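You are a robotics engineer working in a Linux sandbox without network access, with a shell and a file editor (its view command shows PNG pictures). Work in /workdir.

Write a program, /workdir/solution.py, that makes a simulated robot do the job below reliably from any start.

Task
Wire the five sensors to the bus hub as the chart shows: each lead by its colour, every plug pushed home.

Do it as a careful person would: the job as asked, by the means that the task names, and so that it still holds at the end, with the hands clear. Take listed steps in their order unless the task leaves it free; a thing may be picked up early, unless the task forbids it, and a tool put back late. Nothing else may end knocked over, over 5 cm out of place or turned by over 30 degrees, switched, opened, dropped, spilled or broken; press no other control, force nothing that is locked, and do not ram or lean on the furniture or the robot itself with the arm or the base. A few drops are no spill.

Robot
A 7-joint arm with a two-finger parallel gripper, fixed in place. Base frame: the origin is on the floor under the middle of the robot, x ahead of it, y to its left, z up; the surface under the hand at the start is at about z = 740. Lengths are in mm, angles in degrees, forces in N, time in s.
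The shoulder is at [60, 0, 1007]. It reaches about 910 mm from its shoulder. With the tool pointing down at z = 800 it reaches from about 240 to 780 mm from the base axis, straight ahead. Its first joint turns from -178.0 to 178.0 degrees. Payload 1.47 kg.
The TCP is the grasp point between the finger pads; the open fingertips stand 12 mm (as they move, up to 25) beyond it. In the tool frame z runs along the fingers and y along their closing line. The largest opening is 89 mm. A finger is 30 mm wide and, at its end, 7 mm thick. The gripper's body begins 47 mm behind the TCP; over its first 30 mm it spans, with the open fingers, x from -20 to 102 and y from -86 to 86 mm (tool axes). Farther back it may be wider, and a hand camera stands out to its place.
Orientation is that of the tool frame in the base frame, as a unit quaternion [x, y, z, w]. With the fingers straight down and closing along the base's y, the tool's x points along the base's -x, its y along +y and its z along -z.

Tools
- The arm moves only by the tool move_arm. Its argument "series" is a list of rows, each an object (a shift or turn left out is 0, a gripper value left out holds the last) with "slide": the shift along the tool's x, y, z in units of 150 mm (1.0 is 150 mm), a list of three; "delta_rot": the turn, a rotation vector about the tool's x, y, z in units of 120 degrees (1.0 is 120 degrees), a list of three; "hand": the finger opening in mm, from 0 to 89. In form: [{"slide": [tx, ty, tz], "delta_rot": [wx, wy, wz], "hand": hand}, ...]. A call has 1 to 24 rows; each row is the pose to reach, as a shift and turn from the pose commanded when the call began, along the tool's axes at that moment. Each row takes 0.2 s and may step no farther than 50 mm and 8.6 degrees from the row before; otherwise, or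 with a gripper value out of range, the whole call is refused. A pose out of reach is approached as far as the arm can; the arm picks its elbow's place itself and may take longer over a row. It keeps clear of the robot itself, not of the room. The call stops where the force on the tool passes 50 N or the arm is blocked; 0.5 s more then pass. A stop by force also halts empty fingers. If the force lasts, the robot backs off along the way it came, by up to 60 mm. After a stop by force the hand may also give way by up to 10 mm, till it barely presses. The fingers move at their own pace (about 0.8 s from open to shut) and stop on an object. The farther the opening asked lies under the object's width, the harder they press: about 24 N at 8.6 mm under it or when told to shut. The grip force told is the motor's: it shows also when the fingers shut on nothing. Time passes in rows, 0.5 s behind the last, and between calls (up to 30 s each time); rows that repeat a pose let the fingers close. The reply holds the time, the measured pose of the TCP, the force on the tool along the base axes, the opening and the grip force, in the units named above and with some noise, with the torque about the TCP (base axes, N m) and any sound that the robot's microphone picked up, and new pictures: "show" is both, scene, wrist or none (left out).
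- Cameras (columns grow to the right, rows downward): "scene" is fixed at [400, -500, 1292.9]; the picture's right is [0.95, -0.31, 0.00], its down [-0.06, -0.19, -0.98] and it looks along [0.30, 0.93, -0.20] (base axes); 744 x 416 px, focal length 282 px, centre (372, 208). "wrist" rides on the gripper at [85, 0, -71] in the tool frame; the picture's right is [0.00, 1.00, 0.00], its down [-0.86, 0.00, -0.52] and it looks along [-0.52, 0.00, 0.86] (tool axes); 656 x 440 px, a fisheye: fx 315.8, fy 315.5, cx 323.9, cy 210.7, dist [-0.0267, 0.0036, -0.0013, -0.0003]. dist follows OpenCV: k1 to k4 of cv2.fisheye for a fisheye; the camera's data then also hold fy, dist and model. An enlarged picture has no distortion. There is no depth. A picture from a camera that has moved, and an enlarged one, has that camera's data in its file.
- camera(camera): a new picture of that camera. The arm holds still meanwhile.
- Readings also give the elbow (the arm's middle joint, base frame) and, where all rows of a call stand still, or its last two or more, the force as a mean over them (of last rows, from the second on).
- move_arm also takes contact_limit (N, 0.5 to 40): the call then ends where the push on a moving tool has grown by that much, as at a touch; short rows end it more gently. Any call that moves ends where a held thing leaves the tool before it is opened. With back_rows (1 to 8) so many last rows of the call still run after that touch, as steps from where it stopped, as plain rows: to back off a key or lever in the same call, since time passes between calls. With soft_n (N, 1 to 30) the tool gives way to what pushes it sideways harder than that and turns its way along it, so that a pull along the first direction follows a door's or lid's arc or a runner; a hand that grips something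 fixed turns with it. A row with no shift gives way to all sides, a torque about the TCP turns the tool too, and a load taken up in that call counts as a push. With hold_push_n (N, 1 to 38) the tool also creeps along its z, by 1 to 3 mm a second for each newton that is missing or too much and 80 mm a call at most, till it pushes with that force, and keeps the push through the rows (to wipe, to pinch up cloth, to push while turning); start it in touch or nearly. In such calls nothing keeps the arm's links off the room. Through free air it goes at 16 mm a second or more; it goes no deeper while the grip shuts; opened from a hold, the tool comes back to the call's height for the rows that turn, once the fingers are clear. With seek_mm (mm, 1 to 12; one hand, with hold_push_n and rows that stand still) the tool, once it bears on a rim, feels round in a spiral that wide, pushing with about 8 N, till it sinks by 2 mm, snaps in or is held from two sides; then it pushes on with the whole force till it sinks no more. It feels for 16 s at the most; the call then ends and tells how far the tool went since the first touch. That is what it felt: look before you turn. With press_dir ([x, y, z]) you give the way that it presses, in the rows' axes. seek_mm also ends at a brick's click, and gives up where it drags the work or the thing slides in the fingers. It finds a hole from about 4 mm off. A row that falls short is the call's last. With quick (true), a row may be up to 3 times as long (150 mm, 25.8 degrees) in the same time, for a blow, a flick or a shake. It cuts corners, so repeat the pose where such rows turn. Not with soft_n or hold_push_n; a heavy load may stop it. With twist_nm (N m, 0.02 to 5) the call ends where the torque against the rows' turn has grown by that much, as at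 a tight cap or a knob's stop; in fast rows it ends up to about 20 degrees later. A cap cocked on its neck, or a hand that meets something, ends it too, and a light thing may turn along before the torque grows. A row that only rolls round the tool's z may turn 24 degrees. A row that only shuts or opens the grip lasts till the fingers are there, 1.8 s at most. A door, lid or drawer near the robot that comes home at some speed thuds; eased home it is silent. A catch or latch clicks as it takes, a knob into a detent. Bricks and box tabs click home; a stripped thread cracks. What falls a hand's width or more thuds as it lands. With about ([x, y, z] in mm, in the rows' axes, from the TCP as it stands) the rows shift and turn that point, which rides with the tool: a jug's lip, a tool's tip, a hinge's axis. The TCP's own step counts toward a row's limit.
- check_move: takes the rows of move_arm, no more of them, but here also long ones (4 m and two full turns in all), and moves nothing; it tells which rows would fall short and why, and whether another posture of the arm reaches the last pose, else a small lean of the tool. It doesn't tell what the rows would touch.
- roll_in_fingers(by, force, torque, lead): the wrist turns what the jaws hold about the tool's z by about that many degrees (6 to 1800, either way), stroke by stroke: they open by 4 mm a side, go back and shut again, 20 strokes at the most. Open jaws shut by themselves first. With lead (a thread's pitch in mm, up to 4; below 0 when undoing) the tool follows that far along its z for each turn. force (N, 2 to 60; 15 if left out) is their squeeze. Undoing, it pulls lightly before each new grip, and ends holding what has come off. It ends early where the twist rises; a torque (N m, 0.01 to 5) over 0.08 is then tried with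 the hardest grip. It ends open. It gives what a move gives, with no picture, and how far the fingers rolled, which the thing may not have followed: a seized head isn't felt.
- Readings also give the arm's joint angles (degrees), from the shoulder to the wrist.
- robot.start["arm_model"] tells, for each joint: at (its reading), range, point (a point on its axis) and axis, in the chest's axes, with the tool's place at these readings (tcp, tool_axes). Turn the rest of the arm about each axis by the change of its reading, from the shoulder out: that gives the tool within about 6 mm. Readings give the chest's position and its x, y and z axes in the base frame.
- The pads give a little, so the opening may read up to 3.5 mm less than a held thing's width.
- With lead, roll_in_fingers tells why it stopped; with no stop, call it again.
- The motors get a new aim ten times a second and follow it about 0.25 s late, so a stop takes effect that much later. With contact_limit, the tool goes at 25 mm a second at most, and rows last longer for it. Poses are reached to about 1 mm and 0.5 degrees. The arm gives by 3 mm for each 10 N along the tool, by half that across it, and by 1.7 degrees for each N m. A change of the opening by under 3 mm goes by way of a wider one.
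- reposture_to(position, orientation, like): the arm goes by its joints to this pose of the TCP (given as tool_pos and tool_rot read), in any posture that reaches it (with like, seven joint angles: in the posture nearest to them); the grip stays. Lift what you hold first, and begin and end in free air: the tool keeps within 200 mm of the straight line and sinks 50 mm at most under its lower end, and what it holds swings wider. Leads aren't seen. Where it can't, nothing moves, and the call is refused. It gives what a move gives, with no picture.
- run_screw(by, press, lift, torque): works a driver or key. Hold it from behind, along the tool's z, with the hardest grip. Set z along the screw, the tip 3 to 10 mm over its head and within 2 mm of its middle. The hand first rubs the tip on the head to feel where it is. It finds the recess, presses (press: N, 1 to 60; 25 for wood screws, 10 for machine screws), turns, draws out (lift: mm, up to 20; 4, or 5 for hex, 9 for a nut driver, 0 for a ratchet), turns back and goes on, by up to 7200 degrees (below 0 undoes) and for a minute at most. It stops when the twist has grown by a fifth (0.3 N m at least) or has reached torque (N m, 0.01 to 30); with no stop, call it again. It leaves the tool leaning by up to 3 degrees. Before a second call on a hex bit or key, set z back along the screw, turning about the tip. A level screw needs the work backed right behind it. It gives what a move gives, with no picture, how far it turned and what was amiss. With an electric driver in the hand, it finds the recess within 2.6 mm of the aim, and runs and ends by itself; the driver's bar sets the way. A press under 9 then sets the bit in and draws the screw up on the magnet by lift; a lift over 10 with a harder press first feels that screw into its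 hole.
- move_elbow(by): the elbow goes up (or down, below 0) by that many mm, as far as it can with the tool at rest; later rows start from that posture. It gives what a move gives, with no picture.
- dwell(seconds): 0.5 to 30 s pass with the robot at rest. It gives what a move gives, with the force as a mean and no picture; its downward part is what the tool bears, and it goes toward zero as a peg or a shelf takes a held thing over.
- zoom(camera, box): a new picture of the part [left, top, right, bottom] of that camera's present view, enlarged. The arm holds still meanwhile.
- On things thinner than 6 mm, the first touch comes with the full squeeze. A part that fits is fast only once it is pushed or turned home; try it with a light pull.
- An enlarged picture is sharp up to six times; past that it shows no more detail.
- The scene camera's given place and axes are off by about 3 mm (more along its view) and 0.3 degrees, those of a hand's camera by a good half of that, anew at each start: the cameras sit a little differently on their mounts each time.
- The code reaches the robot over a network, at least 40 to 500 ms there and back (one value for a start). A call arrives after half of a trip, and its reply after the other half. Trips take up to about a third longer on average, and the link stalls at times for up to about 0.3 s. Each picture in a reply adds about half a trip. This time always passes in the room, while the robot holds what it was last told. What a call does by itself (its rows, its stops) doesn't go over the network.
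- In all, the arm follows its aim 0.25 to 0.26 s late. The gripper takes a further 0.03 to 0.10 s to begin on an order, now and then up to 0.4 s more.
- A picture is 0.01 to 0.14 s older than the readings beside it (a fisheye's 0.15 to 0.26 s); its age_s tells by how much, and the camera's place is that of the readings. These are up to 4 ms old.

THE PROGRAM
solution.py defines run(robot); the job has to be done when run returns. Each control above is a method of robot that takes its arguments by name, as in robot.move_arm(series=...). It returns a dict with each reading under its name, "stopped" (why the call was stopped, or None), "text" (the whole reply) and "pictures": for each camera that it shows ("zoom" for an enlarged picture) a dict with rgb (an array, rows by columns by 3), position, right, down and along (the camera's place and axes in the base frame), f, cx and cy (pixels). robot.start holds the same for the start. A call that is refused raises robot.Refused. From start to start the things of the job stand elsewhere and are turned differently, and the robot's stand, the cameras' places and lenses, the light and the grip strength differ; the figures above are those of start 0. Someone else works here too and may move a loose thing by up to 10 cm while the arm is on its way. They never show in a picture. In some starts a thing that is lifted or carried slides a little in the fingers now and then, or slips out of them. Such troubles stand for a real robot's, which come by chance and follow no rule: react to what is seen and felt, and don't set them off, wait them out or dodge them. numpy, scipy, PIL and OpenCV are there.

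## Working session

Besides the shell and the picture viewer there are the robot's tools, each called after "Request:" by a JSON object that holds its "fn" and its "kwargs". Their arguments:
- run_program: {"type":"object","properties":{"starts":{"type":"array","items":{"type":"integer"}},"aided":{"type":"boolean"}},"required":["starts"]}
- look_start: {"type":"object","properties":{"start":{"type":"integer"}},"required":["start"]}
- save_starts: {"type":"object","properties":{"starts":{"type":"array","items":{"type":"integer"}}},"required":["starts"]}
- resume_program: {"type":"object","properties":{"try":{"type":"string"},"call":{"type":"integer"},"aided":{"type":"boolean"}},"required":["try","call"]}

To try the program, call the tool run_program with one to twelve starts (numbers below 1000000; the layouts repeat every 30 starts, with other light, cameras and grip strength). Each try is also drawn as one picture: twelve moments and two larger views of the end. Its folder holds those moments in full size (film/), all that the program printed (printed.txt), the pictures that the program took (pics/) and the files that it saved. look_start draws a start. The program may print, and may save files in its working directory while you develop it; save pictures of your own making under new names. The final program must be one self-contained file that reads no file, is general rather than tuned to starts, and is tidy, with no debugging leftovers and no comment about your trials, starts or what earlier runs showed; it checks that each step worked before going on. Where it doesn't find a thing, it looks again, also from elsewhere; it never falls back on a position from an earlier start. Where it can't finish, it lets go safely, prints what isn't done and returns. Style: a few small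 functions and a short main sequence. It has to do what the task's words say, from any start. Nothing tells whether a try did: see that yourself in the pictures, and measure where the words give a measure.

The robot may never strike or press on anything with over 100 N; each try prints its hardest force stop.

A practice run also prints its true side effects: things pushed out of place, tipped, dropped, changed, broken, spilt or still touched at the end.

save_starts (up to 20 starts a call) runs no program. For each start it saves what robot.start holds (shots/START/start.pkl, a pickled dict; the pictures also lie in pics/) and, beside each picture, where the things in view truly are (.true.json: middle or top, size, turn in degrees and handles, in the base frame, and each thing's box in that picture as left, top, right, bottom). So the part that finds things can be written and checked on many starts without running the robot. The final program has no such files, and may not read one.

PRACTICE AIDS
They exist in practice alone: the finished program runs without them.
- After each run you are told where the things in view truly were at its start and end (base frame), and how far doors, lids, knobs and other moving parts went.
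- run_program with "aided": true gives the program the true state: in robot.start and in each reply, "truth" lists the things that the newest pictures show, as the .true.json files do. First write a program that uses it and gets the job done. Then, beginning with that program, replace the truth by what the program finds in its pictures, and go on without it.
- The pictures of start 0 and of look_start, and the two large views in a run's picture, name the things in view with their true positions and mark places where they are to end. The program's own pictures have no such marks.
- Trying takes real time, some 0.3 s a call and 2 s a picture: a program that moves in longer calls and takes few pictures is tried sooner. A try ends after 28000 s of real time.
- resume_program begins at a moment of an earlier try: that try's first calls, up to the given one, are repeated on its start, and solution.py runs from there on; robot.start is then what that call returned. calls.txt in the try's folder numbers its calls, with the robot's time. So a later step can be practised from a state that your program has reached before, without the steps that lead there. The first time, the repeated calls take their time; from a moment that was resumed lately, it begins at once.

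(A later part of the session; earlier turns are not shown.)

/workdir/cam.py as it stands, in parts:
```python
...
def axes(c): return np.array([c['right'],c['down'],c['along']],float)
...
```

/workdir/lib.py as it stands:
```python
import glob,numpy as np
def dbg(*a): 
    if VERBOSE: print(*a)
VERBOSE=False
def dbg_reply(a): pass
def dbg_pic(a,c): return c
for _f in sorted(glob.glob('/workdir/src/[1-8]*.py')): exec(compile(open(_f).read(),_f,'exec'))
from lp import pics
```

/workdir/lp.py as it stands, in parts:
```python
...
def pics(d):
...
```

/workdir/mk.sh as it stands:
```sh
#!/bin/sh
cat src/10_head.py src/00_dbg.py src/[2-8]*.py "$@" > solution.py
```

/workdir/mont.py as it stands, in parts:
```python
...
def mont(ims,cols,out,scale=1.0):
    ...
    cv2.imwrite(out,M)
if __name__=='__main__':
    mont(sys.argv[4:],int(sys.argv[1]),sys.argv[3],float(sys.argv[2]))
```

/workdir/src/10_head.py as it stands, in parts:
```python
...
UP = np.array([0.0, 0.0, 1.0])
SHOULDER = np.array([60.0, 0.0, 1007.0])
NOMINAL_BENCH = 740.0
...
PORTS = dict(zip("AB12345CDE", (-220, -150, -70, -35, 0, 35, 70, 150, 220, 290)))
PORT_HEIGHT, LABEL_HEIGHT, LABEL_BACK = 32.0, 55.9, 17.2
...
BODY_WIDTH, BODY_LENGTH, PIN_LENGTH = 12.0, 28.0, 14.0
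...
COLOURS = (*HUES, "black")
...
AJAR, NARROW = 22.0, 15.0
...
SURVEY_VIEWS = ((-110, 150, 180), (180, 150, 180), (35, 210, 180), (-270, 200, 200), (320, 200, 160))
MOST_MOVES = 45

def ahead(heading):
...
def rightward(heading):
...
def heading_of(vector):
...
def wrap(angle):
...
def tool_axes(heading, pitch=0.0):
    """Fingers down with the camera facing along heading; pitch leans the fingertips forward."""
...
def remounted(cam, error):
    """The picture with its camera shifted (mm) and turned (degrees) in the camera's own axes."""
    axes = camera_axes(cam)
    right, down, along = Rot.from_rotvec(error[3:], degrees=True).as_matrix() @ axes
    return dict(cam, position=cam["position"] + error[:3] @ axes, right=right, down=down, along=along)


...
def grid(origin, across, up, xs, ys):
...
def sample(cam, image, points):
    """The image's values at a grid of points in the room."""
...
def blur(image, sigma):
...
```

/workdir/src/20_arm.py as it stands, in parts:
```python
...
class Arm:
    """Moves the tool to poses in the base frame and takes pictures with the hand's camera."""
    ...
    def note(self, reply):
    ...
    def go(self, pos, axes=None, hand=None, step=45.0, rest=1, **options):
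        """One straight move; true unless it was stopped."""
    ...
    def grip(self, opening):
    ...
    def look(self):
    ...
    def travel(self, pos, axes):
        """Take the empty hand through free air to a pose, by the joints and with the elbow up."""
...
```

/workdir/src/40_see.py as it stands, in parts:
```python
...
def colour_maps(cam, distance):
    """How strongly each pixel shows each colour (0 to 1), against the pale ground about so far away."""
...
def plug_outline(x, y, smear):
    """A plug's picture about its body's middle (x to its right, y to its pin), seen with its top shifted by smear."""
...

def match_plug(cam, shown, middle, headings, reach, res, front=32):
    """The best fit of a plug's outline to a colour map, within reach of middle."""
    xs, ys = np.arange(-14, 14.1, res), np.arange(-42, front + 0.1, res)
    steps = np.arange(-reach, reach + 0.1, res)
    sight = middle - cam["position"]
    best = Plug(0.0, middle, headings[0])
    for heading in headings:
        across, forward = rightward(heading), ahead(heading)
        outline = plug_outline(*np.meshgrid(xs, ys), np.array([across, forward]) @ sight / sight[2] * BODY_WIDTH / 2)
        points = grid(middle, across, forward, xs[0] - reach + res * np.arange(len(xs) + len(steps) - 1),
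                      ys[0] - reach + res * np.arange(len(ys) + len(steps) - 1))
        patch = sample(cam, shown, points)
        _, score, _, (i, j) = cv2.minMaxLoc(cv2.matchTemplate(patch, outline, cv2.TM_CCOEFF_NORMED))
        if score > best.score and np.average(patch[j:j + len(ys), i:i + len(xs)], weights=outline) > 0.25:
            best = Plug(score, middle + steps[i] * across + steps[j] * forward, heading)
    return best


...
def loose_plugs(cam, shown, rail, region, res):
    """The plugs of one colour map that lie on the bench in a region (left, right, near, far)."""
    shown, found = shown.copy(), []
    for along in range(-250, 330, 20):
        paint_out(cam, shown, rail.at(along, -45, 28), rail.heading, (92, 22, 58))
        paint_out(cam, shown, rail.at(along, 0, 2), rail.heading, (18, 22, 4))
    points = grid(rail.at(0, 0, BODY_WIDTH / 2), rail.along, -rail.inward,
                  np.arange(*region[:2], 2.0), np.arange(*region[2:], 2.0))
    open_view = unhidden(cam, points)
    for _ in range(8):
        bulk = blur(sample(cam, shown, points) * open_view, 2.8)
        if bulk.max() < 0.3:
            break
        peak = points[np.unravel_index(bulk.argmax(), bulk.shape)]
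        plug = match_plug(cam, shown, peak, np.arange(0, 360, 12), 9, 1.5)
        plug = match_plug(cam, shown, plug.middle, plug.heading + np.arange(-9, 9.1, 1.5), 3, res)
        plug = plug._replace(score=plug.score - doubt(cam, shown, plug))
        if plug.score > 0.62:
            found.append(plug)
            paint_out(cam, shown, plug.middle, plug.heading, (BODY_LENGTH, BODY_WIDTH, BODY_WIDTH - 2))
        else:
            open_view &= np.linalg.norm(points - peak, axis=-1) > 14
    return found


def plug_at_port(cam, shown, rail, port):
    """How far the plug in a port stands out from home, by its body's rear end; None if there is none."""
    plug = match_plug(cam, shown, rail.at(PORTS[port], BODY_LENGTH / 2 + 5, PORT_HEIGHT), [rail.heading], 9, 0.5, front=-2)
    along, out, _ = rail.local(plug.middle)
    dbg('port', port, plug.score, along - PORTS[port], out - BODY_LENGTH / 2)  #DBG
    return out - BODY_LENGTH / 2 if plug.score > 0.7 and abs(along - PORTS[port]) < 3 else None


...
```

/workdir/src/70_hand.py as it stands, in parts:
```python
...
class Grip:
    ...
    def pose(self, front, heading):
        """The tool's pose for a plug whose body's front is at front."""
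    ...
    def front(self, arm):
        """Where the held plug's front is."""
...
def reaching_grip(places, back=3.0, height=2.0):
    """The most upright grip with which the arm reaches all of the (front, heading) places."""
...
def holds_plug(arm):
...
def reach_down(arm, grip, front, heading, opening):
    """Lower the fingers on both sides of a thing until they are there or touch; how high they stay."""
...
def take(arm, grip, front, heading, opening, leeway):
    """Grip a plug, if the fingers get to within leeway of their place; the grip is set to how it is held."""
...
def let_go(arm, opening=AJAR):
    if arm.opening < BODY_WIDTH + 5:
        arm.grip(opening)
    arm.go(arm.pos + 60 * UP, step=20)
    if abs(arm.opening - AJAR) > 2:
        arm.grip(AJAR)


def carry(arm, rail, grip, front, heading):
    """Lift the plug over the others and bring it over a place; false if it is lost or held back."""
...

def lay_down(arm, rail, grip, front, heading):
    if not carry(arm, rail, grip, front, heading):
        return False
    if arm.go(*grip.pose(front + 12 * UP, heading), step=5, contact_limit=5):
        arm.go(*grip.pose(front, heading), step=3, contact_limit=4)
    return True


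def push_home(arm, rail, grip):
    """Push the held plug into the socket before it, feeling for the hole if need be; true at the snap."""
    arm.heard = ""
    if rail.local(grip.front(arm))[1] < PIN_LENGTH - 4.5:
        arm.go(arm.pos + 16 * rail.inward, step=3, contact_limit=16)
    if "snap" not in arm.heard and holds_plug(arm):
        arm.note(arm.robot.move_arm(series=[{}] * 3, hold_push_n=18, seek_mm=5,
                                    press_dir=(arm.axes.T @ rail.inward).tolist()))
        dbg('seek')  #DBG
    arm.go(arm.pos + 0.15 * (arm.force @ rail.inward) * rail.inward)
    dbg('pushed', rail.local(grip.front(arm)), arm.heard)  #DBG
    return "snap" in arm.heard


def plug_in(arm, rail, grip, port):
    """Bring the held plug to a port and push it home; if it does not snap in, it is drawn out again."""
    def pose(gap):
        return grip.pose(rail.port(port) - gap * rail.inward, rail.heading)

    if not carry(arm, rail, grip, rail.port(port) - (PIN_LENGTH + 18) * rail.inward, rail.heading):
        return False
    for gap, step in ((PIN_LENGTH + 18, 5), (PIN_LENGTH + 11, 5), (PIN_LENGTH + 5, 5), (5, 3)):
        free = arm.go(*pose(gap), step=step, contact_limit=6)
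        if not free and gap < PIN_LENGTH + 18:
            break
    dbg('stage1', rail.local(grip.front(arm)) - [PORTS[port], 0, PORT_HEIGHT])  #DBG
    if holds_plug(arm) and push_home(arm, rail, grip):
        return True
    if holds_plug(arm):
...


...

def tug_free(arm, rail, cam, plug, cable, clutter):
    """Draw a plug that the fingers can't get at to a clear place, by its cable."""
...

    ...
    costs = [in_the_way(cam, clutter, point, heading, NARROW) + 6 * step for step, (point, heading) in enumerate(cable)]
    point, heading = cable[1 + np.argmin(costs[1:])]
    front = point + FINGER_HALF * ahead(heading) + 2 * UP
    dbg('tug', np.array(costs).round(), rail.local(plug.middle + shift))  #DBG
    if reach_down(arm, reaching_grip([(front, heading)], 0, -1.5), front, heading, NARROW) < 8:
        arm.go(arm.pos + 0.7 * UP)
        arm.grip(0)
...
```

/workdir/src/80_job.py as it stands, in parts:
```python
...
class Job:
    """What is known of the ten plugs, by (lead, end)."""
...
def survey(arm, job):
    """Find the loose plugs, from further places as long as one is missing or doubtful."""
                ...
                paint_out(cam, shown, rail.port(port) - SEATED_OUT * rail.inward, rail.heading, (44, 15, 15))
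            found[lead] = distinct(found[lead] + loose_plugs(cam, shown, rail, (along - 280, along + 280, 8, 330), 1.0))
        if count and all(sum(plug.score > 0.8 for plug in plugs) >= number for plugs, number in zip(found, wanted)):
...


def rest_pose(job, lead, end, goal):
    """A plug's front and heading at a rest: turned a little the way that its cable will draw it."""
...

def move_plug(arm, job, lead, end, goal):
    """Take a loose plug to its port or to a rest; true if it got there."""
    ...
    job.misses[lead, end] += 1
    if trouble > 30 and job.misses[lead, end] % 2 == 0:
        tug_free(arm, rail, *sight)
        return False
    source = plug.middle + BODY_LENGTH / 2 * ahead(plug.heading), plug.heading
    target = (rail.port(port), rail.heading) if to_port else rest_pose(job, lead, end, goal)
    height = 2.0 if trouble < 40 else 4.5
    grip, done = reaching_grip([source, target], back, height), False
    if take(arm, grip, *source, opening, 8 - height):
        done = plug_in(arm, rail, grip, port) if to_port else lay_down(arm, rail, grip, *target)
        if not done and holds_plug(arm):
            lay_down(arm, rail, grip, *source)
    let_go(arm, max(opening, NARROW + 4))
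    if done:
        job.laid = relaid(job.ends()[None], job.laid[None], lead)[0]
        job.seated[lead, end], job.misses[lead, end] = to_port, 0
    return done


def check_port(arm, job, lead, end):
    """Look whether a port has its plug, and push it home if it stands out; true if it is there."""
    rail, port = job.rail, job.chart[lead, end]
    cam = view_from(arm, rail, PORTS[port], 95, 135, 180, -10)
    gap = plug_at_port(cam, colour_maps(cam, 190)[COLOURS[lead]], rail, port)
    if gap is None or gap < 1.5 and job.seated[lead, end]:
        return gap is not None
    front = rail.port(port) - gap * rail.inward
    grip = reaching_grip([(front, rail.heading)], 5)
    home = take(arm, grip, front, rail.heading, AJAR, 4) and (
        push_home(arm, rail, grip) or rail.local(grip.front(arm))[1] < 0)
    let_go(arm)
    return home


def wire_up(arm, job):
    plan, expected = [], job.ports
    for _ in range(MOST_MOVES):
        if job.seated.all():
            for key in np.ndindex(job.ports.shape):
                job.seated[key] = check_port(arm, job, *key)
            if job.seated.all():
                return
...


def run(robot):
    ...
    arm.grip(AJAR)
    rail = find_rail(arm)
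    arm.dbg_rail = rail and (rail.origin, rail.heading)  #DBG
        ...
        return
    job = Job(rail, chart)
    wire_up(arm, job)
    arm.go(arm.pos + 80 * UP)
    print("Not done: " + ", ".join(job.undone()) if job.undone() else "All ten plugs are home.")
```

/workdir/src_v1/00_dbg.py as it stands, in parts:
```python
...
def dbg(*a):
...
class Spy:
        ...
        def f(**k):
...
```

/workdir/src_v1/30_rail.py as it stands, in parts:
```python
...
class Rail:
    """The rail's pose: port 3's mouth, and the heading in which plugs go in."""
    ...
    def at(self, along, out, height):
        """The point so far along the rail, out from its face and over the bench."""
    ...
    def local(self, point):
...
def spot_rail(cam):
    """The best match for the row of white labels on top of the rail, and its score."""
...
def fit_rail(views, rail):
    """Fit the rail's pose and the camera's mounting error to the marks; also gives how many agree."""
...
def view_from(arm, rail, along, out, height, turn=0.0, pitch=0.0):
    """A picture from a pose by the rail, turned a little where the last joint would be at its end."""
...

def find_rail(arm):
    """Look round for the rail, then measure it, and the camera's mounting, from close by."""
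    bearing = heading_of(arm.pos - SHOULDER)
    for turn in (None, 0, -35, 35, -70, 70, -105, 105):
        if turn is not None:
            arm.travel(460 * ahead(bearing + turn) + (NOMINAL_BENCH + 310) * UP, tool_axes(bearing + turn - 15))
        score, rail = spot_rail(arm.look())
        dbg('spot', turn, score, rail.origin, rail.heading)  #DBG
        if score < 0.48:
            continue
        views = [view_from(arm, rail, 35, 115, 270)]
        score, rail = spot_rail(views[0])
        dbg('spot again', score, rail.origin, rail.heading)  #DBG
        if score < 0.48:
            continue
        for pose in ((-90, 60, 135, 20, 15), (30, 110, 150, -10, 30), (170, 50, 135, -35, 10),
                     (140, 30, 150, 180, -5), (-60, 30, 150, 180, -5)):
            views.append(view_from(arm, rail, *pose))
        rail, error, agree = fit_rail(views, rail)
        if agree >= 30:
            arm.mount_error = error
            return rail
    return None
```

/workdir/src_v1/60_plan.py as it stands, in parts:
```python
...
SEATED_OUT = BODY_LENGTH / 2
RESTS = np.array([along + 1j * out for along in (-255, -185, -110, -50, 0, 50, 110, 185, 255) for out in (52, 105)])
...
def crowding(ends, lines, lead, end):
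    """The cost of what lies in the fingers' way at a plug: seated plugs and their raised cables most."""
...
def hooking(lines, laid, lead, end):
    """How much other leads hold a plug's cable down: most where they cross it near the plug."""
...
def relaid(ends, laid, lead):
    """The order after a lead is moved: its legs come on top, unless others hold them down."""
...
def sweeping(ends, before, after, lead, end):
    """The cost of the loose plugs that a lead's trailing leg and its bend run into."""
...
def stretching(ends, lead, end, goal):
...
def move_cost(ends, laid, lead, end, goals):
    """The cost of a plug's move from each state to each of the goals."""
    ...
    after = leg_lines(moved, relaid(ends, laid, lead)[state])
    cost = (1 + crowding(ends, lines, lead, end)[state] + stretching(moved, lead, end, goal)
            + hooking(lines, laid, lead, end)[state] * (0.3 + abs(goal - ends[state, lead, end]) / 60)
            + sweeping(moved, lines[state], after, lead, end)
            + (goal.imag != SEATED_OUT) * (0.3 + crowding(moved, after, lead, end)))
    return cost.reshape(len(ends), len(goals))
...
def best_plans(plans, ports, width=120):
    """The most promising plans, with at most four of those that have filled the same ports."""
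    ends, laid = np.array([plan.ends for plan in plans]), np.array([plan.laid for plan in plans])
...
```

View /workdir/v/a.png

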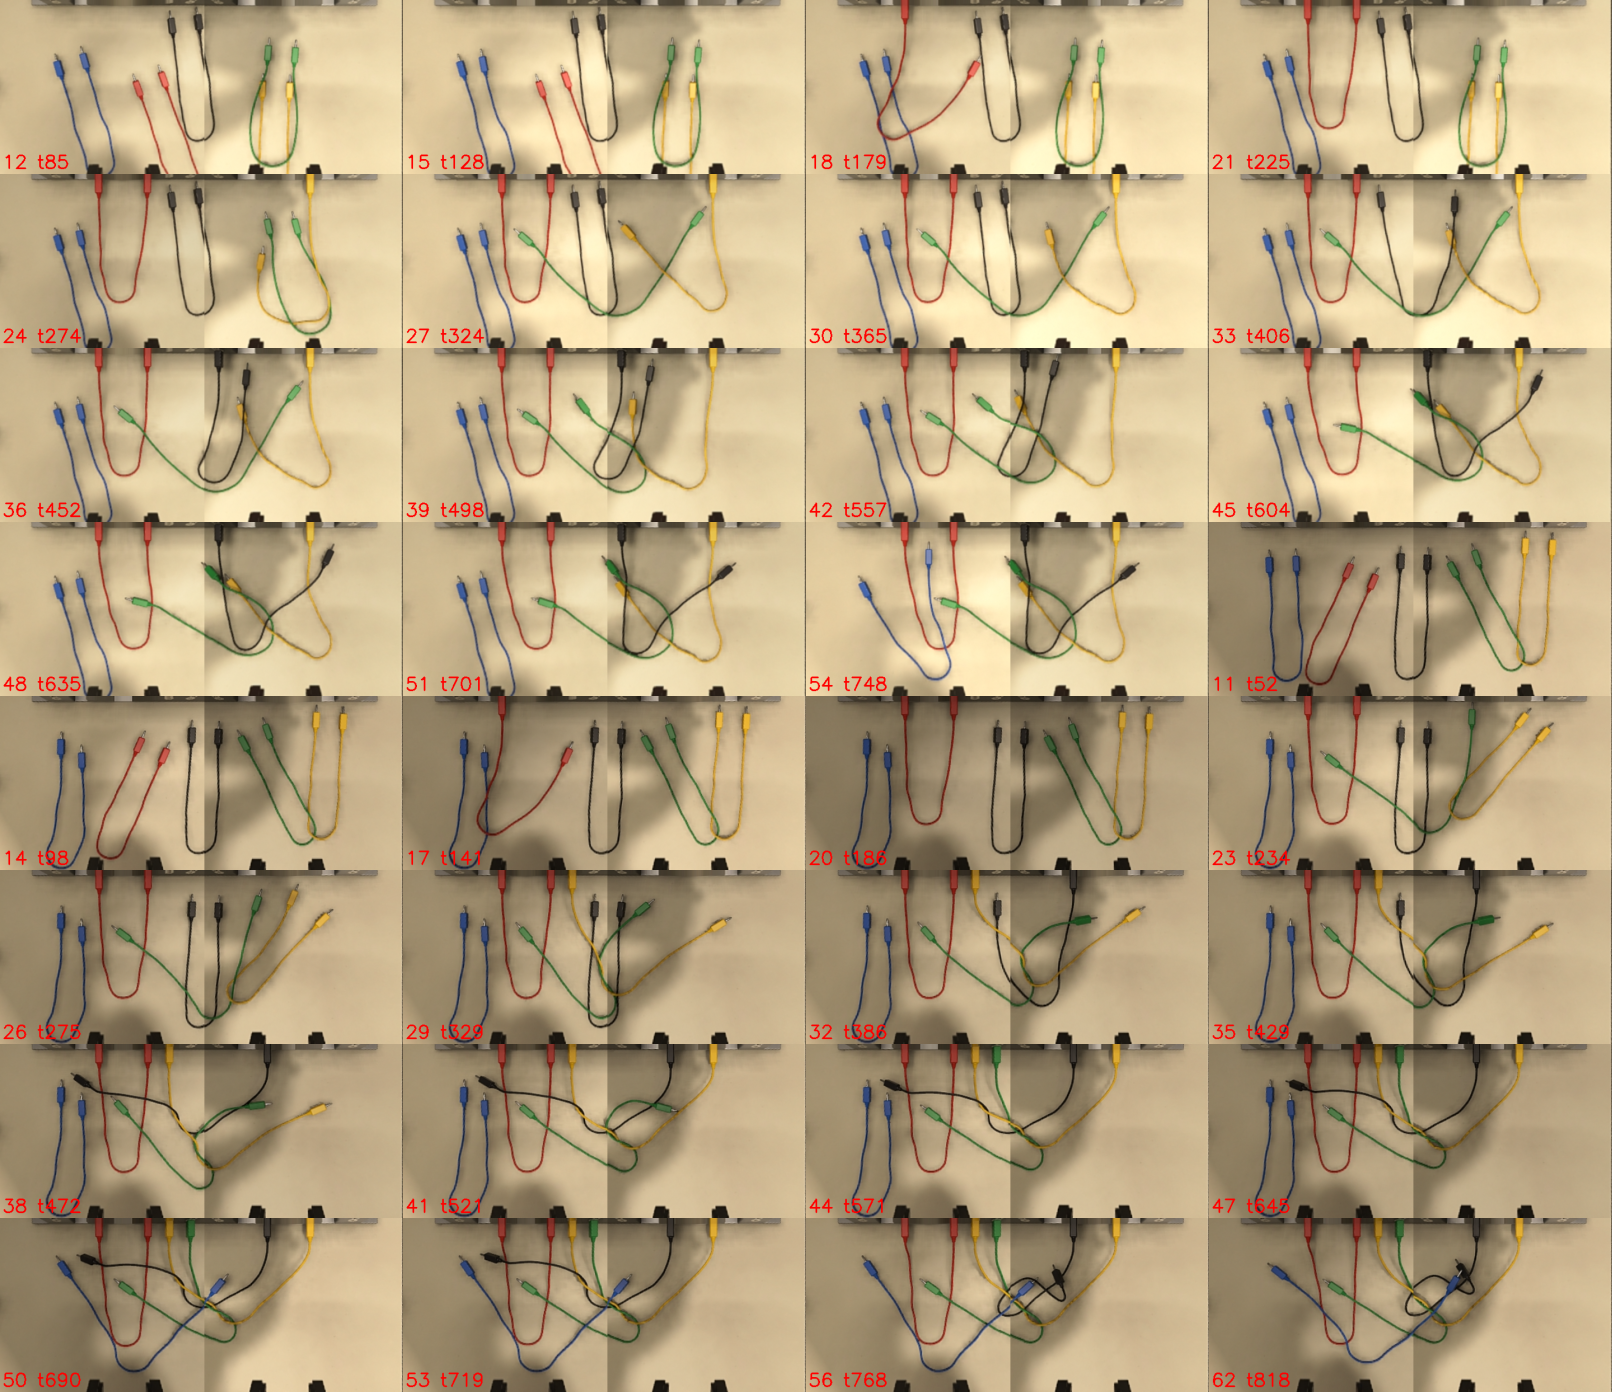

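```bash
cd /workdir && cat > cl.py <<'E'
# close looks: truth vs fit
import sys
from lib import *
from mont import mont
def closes(d):
    P=pics(d); out=[]
    for p in P:
        if not p['rail'] or p.get('model')!='fisheye' or not p['truth']: continue
        rail=Rail(*p['rail'])
        if abs(rail.local(p['position'])[2]-206)>4.5: continue
        T=[(t['name'].split()[0],np.array(t['centre'])-7*ahead(t['yaw']+90),t['yaw']+90,t['tilt']) for t in p['truth'] if 'plug' in t['name']]
        if not T: continue
        t=min(T,key=lambda t:np.linalg.norm((t[1]-p['position'])[:2]))
        if np.linalg.norm((t[1]-p['position'])[:2])<15 and t[1][2]<765: out.append((p,rail,*t))
    return out
if __name__=='__main__':
  ims=[];E=[]
  for d in sorted(glob.glob(sys.argv[1])):
    seen=[]
    for p,rail,c,m,h,tilt in closes(d):
        if any(np.linalg.norm(m-q)<3 for q in seen): continue
        seen.append(m)
        M=colour_maps(p,200); l=rail.local(m)
        F=[f for f in loose_plugs(p,M[c],rail,(l[0]-20,l[0]+20,l[1]-20,l[1]+20),0.5) if np.linalg.norm(f.middle-m)<12]
        e=((F[0].middle-m)@rightward(h),(F[0].middle-m)@ahead(h),wrap(F[0].heading-h),F[0].score) if F else (9,9,9,0)
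        E.append(e)
        if abs(e[1])>2.5 or abs(e[0])>2 or e[3]<0.8:
            g=grid(m,rightward(h),-ahead(h),np.arange(-30,30,.5),np.arange(-40,50,.5))
            im=np.hstack([sample(p,p['rgb'],g)[:,:,::-1],(np.dstack([sample(p,M[c],g)]*3)*255).astype(np.uint8)]).copy()
            cv2.putText(im,f"{d[-2:]}:{p['n']} {e[0]:.1f} {e[1]:.1f} s{e[3]:.2f} t{tilt}",(2,175),0,0.45,(0,0,255),1); ims.append(im)
  E=np.array(E); ok=E[:,3]>0; print(len(E),(~ok).sum(),E[ok].mean(0).round(2),E[ok].std(0).round(2),len(ims))
  if ims: mont(ims[:24],6,'v/a.png',1.0)
E
python cl.py 'runs/012*'
```

```text
81 2 [-0.21 -1.24  0.03  0.93] [0.87 2.57 1.76 0.07] 18
```

View /workdir/v/a.png

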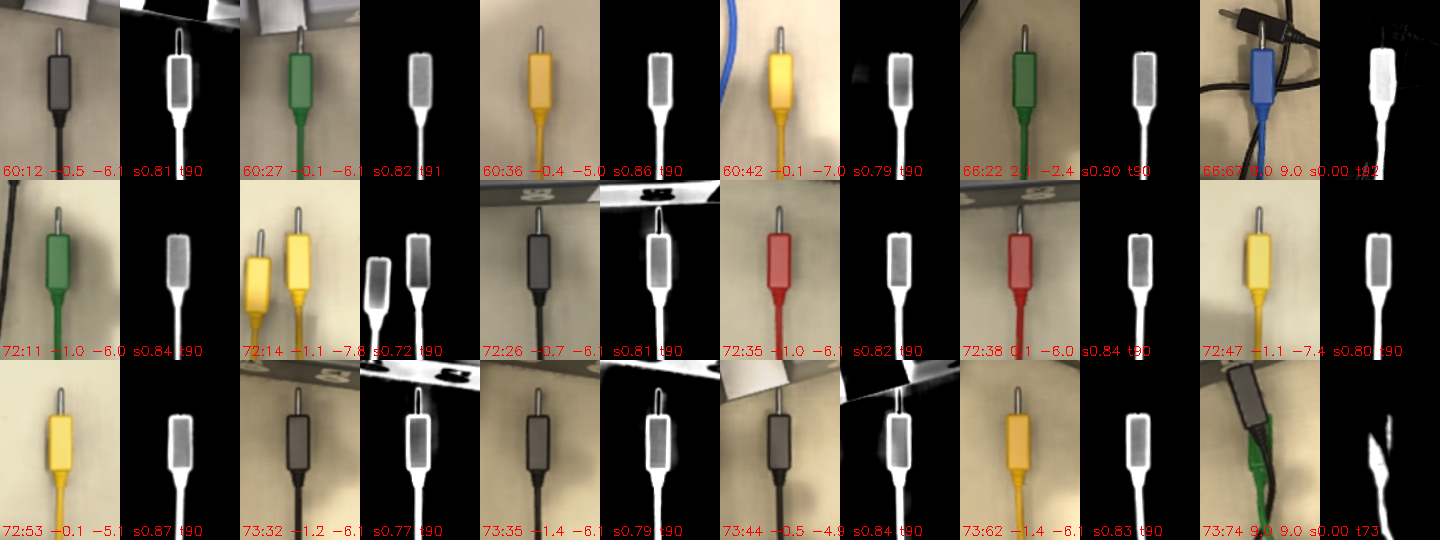

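```bash
cd /workdir && python - <<'E'
s=open('src/40_see.py').read()
s=s.replace('''        plug = match_plug(cam, shown, plug.middle, plug.heading + np.arange(-9, 9.1, 1.5), 3, res)
''','''        plug = match_plug(cam, shown, plug.middle, plug.heading + np.arange(-9, 9.1, 3), 9, 1.0)
        plug = match_plug(cam, shown, plug.middle, plug.heading + np.arange(-3, 3.1, 1), 2, res)
''')
open('src/40_see.py','w').write(s)
E
python cl.py 'runs/012*'; grep -n "" runs/012_start73/calls.txt | awk '$0~/49[0-9]\.|50[0-4]\./' | cut -c1-120 | head; python lp.py 4 0.6 012_72:66,70,73,75 
```

```text
81 1 [-0.17 -0.13  0.    0.95] [0.89 1.01 1.7  0.05] 3
239:239 491.4 s reposture_to
240:240 492.6 s dwell
241:241 492.9 s camera
242:242 496.8 s reposture_to
243:243 498.1 s dwell
244:244 498.4 s camera
245:245 501.3 s reposture_to
246:246 502.6 s dwell
247:247 502.9 s camera
```

View /workdir/v/a.png

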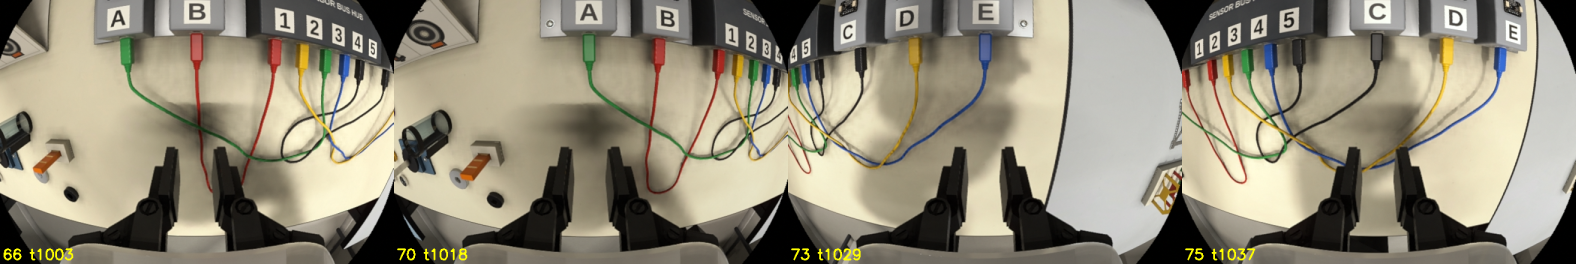

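```bash
cd /workdir && cat > t_port.py <<'E'
import sys
from lib import *
from mont import mont
W=dict(zip('B12DA34E5C',np.repeat(COLOURS,2)))
def variant(cam,shown,rail,port,kind):
    res=0.5; xs,ys=np.arange(-11,11.1,res),np.arange(-34,-3.9,res)
    o=plug_outline(*np.meshgrid(xs,ys),(0,0))
    pts=grid(rail.at(PORTS[port],14,PORT_HEIGHT+3),rail.along,rail.inward,np.arange(-14,14.1,res),np.arange(-34-14,-3.9+5,res))
    if kind=='edge':
        g=np.log(sample(cam,cam['rgb'].astype(np.float32),pts)+12); f=lambda a:np.hypot(*np.gradient(a,axis=(0,1)))
        im=np.sqrt(f(blur(g,1)).max(2)).astype(np.float32); o=np.sqrt(f(blur(o,1.2))).astype(np.float32)
    else: im=np.clip(sample(cam,shown,pts)*kind,0,1)
    _,s,_,(i,j)=cv2.minMaxLoc(cv2.matchTemplate(im,o,cv2.TM_CCOEFF_NORMED))
    return s,i*res-3,14-j*res,im
R={k:[] for k in (1,2,'edge')};ims=[]
for d in sorted(glob.glob(sys.argv[1])):
    seen=set()
    for p in pics(d):
        if not p['rail'] or p.get('model')!='fisheye': continue
        rail=Rail(*p['rail']); l=rail.local(p['pos'])
        if abs(l[1]-95)>3 or abs(l[2]-135)>3: continue
        port=min(PORTS,key=lambda q:abs(PORTS[q]-l[0]))
        if port in seen: continue
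        seen.add(port); c=W[port]; M=colour_maps(p,190)[c]
        T=[rail.local(np.array(t['centre']))  for t in p['truth'] if t['name']==c+' plug' and t['centre'][2]>765]; T=[t for t in T if abs(t[0]-PORTS[port])<5]
        row=[]
        for k in R:
            s,x,g,im=variant(p,M,rail,port,k); R[k].append((bool(T),s,x,g,T[0][1]-7 if T else 0)); row.append(im/max(im.max(),1e-3))
        if c=='black' or not T or port=='A': ims.append(np.dstack([np.hstack(row)*255]*3).astype(np.uint8))
for k,r in R.items():
    r=np.array(r); a=r[r[:,0]>0]; b=r[r[:,0]==0]
    print(k,len(a),'score',a[:,1].min().round(2),np.median(a[:,1]).round(2),'gap',a[:,3].mean().round(2),a[:,3].std().round(2),a[:,3].min(),a[:,3].max(),'vs truth',(a[:,3]-a[:,4]).std().round(2),'empty',b[:,1].round(2))
mont(ims,6,'v/a.png',1.5)
E
python t_port.py 'runs/012*'
```

```text
1 30 score 0.75 0.95 gap -0.53 0.52 -1.5 0.5 vs truth 0.64 empty []
2 30 score 0.78 0.97 gap -0.27 0.53 -1.0 1.0 vs truth 0.67 empty []
edge 30 score 0.76 0.84 gap -2.68 0.46 -3.5 -1.5 vs truth 0.6 empty []
```

View /workdir/v/a.png

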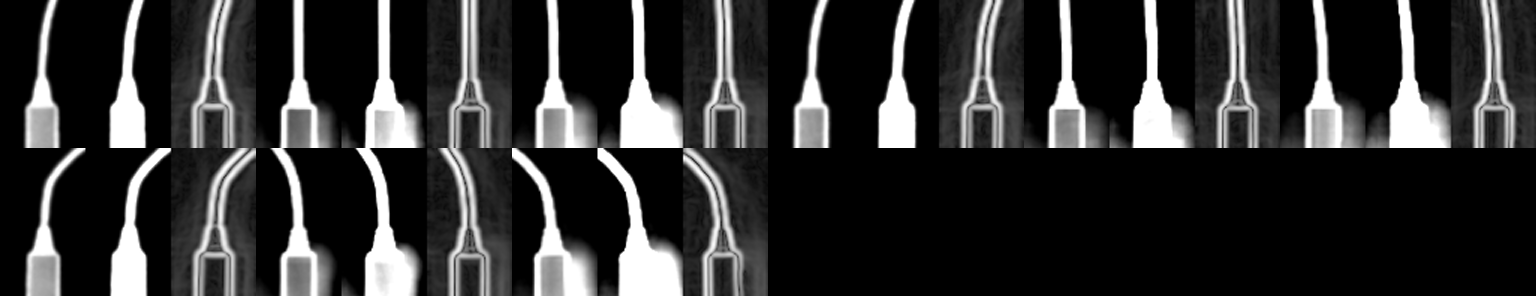

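```bash
cd /workdir && python - <<'E'
s=open('src/40_see.py').read()
s=s.replace('''def match_plug(cam, shown, middle, headings, reach, res, front=32):
    """The best fit of a plug's outline to a colour map, within reach of middle."""
    xs, ys = np.arange(-14, 14.1, res), np.arange(-42, front + 0.1, res)''','''def match_plug(cam, shown, middle, headings, reach, res, part=(-42, 32)):
    """The best fit of (a part of) a plug's outline to a colour map, within reach of middle."""
    xs, ys = np.arange(-13, 13.1, res), np.arange(part[0], part[1] + 0.1, res)''')
s=s.replace('''    plug = match_plug(cam, shown, rail.at(PORTS[port], BODY_LENGTH / 2 + 5, PORT_HEIGHT), [rail.heading], 9, 0.5, front=-2)''',
'''    middle = rail.at(PORTS[port], BODY_LENGTH / 2 + 5, PORT_HEIGHT)
    plug = match_plug(cam, shown, middle, [rail.heading], 8, 0.5, part=(-32, -4))''')
open('src/40_see.py','w').write(s)

s=open('src/70_hand.py').read()
i,j=s.index('def push_home'),s.index('def plug_in')
s=s[:i]+'''def push_home(arm, rail, grip, port):
    """Push the held plug into its socket until it snaps. It feels for the hole if need be,
    and lets a plug that jams aslant settle in the socket before it grips again."""
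    def gap():
        return rail.local(grip.front(arm))[1]

    arm.heard = ""
    for attempt in range(3):
        if attempt:
            arm.grip(BODY_WIDTH + 4)
            arm.go(*grip.pose(rail.port(port) - gap() * rail.inward, rail.heading))
            arm.grip(0)
        if holds_plug(arm) and gap() < PIN_LENGTH - 4.5:
            arm.go(arm.pos + (gap() + 10) * rail.inward, step=3, contact_limit=16)
        if holds_plug(arm) and "snap" not in arm.heard:
            arm.note(arm.robot.move_arm(series=[{}] * 3, hold_push_n=18, seek_mm=5,
                                        press_dir=(arm.axes.T @ rail.inward).tolist()))
            dbg('seek')  #DBG
        arm.go(arm.pos + 0.15 * (arm.force @ rail.inward) * rail.inward)
        dbg('pushed', rail.local(grip.front(arm)), arm.heard)  #DBG
        if "snap" in arm.heard or not holds_plug(arm) or gap() > PIN_LENGTH - 5:
            break
    return "snap" in arm.heard


'''+s[j:]
s=s.replace("if holds_plug(arm) and push_home(arm, rail, grip):","if push_home(arm, rail, grip, port):")
open('src/70_hand.py','w').write(s)
s=open('src/80_job.py').read()
s=s.replace("push_home(arm, rail, grip)","push_home(arm, rail, grip, port)")
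open('src/80_job.py','w').write(s)
E
cat > exbase.py <<'E'

def resume(robot,r,seated):
    arm=Arm(Spy(robot)); rail=Rail(r[:3],r[3]); arm.mount_error=np.array(r[4:]); arm.dbg_rail=(rail.origin,rail.heading)
    job=Job(rail,[list(x) for x in ('B1','2D','A3','4E','5C')]); job.seated=np.isin(job.chart,list(seated))
    return arm,rail,job
E
cat > ex8.py <<'E'
def run(robot):
    arm,rail,job=resume(robot,[475.84,491.12,772.31,45.07,0.22,-1.85,1.78,0.17,-0.09,-0.02],'B1D5')
    survey(arm,job); dbg('=====','green',1,14j); print(move_plug(arm,job,2,1,job.ports[2,1])); print(check_port(arm,job,2,1))
E
./mk.sh exbase.py ex8.py
```

```text
(no output)
```

Request:
{"fn": "resume_program", "kwargs": {"try": "012_start73", "call": 238, "aided": true}}

```text
start 73: the program ran to its end; ended at 541 s after 32 calls; force stops 0; side effects: none; picture: runs/013_start73/film.png
truly, at the start (base frame, mm): red lead middle [284.0, 327.0, 742.0]; red plug middle [317.0, 452.0, 746.0], turned -25.0 degrees; red plug middle [360.0, 432.0, 746.0], turned -25.0 degrees; yellow lead middle [399.0, 189.0, 742.0]; yellow plug middle [476.0, 293.0, 746.0], turned -47.0 degrees; yellow plug middle [509.0, 258.0, 746.0], turned -47.0 degrees; green lead middle [448.0, 234.0, 747.0]; green plug middle [529.0, 331.0, 746.0], turned -50.0 degrees; green plug middle [560.0, 295.0, 746.0], turned -50.0 degrees; blue lead middle [202.0, 454.0, 742.0]; blue plug middle [243.0, 577.0, 746.0], turned -29.0 degrees; blue plug middle [285.0, 554.0, 746.0], turned -29.0 degrees; black lead middle [382.0, 371.0, 742.0]; black plug middle [439.0, 488.0, 746.0], turned -37.0 degrees; black plug middle [478.0, 459.0, 746.0], turned -37.0 degrees; orange brush block middle [117.0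, 647.0, 777.0], turned -45.0 degrees
truly, at the end (base frame, mm): red lead middle [307.0, 475.0, 754.0]; red plug middle [366.0, 592.0, 772.0], turned -45.0 degrees; red plug middle [423.0, 536.0, 772.0], turned -45.0 degrees; yellow lead middle [478.0, 269.0, 750.0]; yellow plug middle [448.0, 412.0, 746.0], turned -23.0 degrees; yellow plug middle [628.0, 331.0, 772.0], turned -45.0 degrees; green lead middle [381.0, 373.0, 752.0]; green plug middle [324.0, 496.0, 746.0], turned 6.0 degrees; green plug middle [472.0, 486.0, 772.0], turned -45.0 degrees; blue lead middle [197.0, 455.0, 742.0]; blue plug middle [243.0, 577.0, 746.0], turned -29.0 degrees; blue plug middle [277.0, 555.0, 746.0], turned -32.0 degrees; black lead middle [417.0, 367.0, 749.0]; black plug middle [522.0, 437.0, 772.0], turned -45.0 degrees; black plug middle [540.0, 397.0, 746.0], turned -70.0 degrees; orange brush block middle [117.0, 647.0, 777.0], turned -45.0 degrees
True
True
```

```bash
cd /workdir && python lg.py 013_73; python - <<'E'
import sys; sys.path.insert(0,'/workdir')
from lib import *
from mont import mont
ims=[]
for d,n,s,dd in (('012_start73',13,175,190),('012_start66',12,200,240),('012_start72',10,110,120)):
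    P=pics('runs/'+d); p=P[n]; rail=Rail(*p['rail'])
    g=grid(rail.at(s,dd,3),rail.along,-rail.inward,np.arange(-100,100,.4),np.arange(-90,110,.4))
    ims.append(sample(p,p['rgb'],g)[:,:,::-1].copy())
mont(ims,3,'v/a.png',1.0)
E
```

```text
013_start73  #1 | 493 greR #2 @[-6,99]35^ s1 11 seek NOSNAP4^ snap #3 3:-1.5
```

View /workdir/v/a.png

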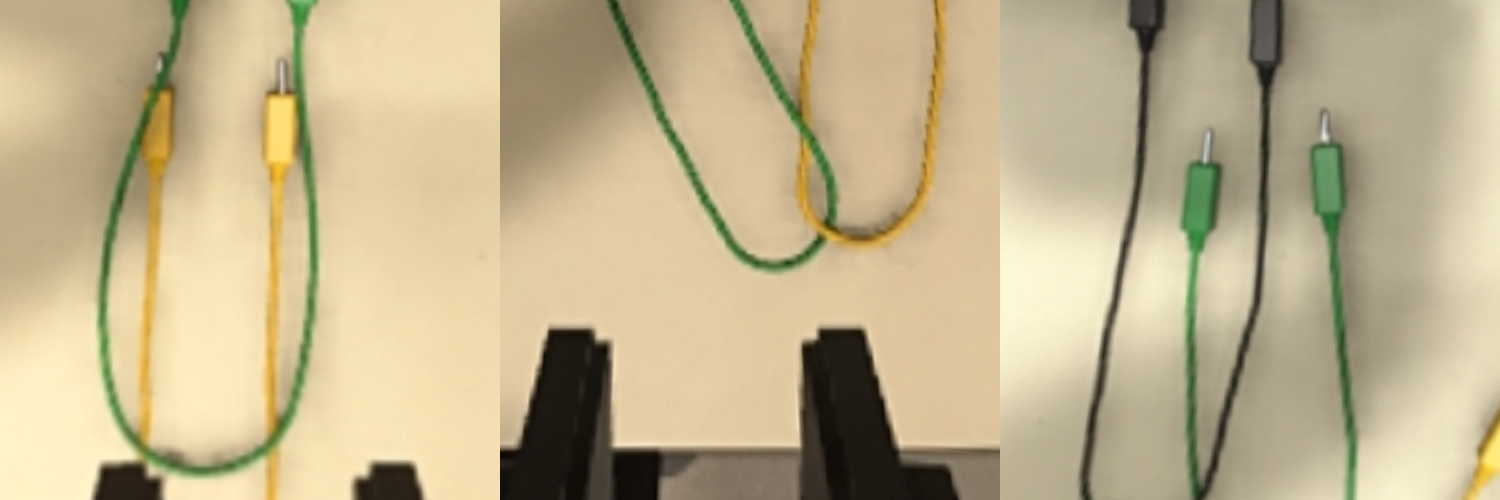

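```bash
cd /workdir && python - <<'E'
s=open('src/30_rail.py').read()
i=s.index('def find_rail')
s=s[:i]+'''def find_rail(arm):
    """Look round for the rail, then measure it, and the camera's mounting, from close by."""
    bearing = heading_of(arm.pos - SHOULDER)
    for turn in (None, 0, -35, 35, -70, 70, -105, 105):
        if turn is not None:
            arm.travel(460 * ahead(bearing + turn) + (NOMINAL_BENCH + 310) * UP, tool_axes(bearing + turn - 15))
        score, rail = spot_rail(arm.look())
        dbg('spot', turn, score, rail.origin, rail.heading)  #DBG
        if score < 0.45:
            continue
        views = [view_from(arm, rail, 35, 85, 270)]
        score, rail = spot_rail(views[0])
        dbg('spot again', score, rail.origin, rail.heading)  #DBG
        if score < 0.45:
            continue
        for pose in ((-90, 60, 135, 20, 15), (30, 110, 150, -10, 30), (170, 50, 135, -35, 10),
                     (140, 30, 150, 180, -5), (-60, 30, 150, 180, -5)):
            views.append(view_from(arm, rail, *pose))
        rail, error, agree = fit_rail(views, rail)
        if agree >= 30:
            arm.mount_error = error
            return rail
    return None
'''
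open('src/30_rail.py','w').write(s)

s=open('src/60_plan.py').read()
s=s.replace('''    cost = (1 + crowding(ends, lines, lead, end)[state] + stretching(moved, lead, end, goal)
            + hooking(lines, laid, lead, end)[state] * (0.3 + abs(goal - ends[state, lead, end]) / 60)
            + sweeping(moved, lines[state], after, lead, end)
            + (goal.imag != SEATED_OUT) * (0.3 + crowding(moved, after, lead, end)))''','''    travel = abs(goal - ends[state, lead, end])
    hooked = hooking(lines, laid, lead, end)[state] * (0.3 + travel / 60)
    cost = (1 + crowding(ends, lines, lead, end)[state] + stretching(moved, lead, end, goal) + hooked
            + sweeping(moved, lines[state], after, lead, end)
            + (goal.imag != SEATED_OUT) * (0.7 + hooked + 5 * (travel < 25) + crowding(moved, after, lead, end)))''')
s=s.replace("with at most four of those that have filled the same ports","with room for different sets of filled ports")
open('src/60_plan.py','w').write(s)

s=open('src/70_hand.py').read()
s=s.replace('''    if not carry(arm, rail, grip, front, heading):
        return False
    if arm.go(*grip.pose(front + 12 * UP, heading), step=5, contact_limit=5):
        arm.go(*grip.pose(front, heading), step=3, contact_limit=4)
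    return True
''','''    if not carry(arm, rail, grip, front, heading):
        return False
    if arm.go(*grip.pose(front + 12 * UP, heading), step=5, contact_limit=5):
        arm.go(*grip.pose(front, heading), step=3, contact_limit=4)
    return True
''')
s=s.replace('''    """Bring the held plug to a port and push it home; if it does not snap in, it is drawn out again."""''','''    """Lower the held plug before its port and push it home; if it does not snap in, it is drawn out again."""''')
s=s.replace('''    if not carry(arm, rail, grip, rail.port(port) - (PIN_LENGTH + 18) * rail.inward, rail.heading):
        return False
''','')
s=s.replace("def tug_free(arm, rail, cam, plug, cable, clutter):","def tug_free(arm, rail, cam, plug, cable, clutter, attempt):")
s=s.replace("point, heading = cable[1 + np.argmin(costs[1:])]","point, heading = cable[1 + np.argsort(costs[1:])[3 * attempt % 9]]")
s=s.replace('''    if reach_down(arm, reaching_grip([(front, heading)], 0, -1.5), front, heading, NARROW) < 8:
''','''    if reach_down(arm, reaching_grip([(front, heading)], 0, -1.5), front, heading, NARROW) < 15:
''')
open('src/70_hand.py','w').write(s)

s=open('src/80_job.py').read()
i,j=s.index("    if trouble > 30 and job.misses"),s.index('def wire_up')
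s=s[:i]+'''    if trouble > 30 and job.misses[lead, end] % 2 == 0:
        tug_free(arm, rail, *sight, job.misses[lead, end] // 2 - 1)
        return False
    source = plug.middle + BODY_LENGTH / 2 * ahead(plug.heading), plug.heading
    target = rest_pose(job, lead, end, goal)
    if to_port:
        target = rail.port(port) - (PIN_LENGTH + 18) * rail.inward, rail.heading
    height = 2.0 if trouble < 40 else 4.5
    grip, done = reaching_grip([source, target], back, height), False
    if take(arm, grip, *source, opening, 8 - height):
        if carry(arm, rail, grip, *target):
            job.laid = relaid(job.ends()[None], job.laid[None], lead)[0]
            done = plug_in(arm, rail, grip, port) if to_port else lay_down(arm, rail, grip, *target)
            source = rest_pose(job, lead, end, rest_near(job, lead, end, goal + 40j))
        if not done and holds_plug(arm):
            carry(arm, rail, grip, *source)
            lay_down(arm, rail, grip, *source)
    let_go(arm, max(opening, NARROW + 4))
    if done:
        job.seated[lead, end], job.misses[lead, end] = to_port, 0
    return done


def check_port(arm, job, lead, end):
    """Whether a port has its plug, home. One that stands out, or is in doubt, is gripped and pushed."""
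    rail, port = job.rail, job.chart[lead, end]
    cam = view_from(arm, rail, PORTS[port], 95, 135, 180, -10)
    gap = plug_at_port(cam, colour_maps(cam, 190)[COLOURS[lead]], rail, port)
    if gap is None and not job.seated[lead, end]:
        return False
    if gap is not None and gap < 1.5 and job.seated[lead, end]:
        return True
    front = rail.port(port) - (gap or 0) * rail.inward
    grip = reaching_grip([(front, rail.heading)], 6)
    home = take(arm, grip, front, rail.heading, AJAR, 4) and (
        push_home(arm, rail, grip, port) or rail.local(grip.front(arm))[1] < 0.5)
    let_go(arm)
    return home


'''+s[j:]
s=s.replace('''def move_plug(''','''def rest_near(job, lead, end, place):
    """The best rest for a plug that is now at a place."""
    ends = job.ends()
    ends[lead, end] = place
    return RESTS[np.argmin(move_cost(ends[None], job.laid[None], lead, end, RESTS)[0] + abs(RESTS - place) / 60)]


def move_plug(''')
s=s.replace("(along - 280, along + 280, 8, 330)","(max(along - 280, -400), min(along + 280, 440), 8, 290)")
s=s.replace('''    arm.grip(AJAR)
    rail = find_rail(arm)''','''    rail = find_rail(arm)''').replace('''    job = Job(rail, chart)
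''','''    job = Job(rail, chart)
    arm.grip(AJAR)
''')
s=s.replace('''    for _ in range(MOST_MOVES):
''','''    for _ in range(MOST_MOVES):
        if job.misses.sum() > 6: return  #DBG
''')
open('src/80_job.py','w').write(s)
s=open('src/70_hand.py').read()
s=s.replace('''    if not carry(arm, rail, grip, front, heading):
        return False
    if arm.go(*grip.pose(front + 12 * UP, heading), step=5, contact_limit=5):
        arm.go(*grip.pose(front, heading), step=3, contact_limit=4)
    return True
''','''    """Lower the held plug where it is until it lies on the bench or on what is there."""
    drop = (BODY_WIDTH / 2 - rail.local(grip.front(arm))[2]) * UP
    pos = arm.pos + drop
    if arm.go(pos + 12 * UP, step=5, contact_limit=5):
        arm.go(pos, step=3, contact_limit=4)
    return holds_plug(arm)
''').replace("def lay_down(arm, rail, grip, front, heading):","def lay_down(arm, rail, grip):")
open('src/70_hand.py','w').write(s)
s=open('src/80_job.py').read()
s=s.replace("lay_down(arm, rail, grip, *target)","lay_down(arm, rail, grip)").replace("lay_down(arm, rail, grip, *source)","lay_down(arm, rail, grip)")
open('src/80_job.py','w').write(s)
E
sed -i 's/^MOST_MOVES = 45/MOST_MOVES = 26/' src/10_head.py; sed -i 's/plug.score > 0.7 and abs(along - PORTS/plug.score > 0.65 and abs(along - PORTS/' src/40_see.py; ./mk.sh && python -c "import solution" && rm -f log.txt
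```

```text
(no output)
```

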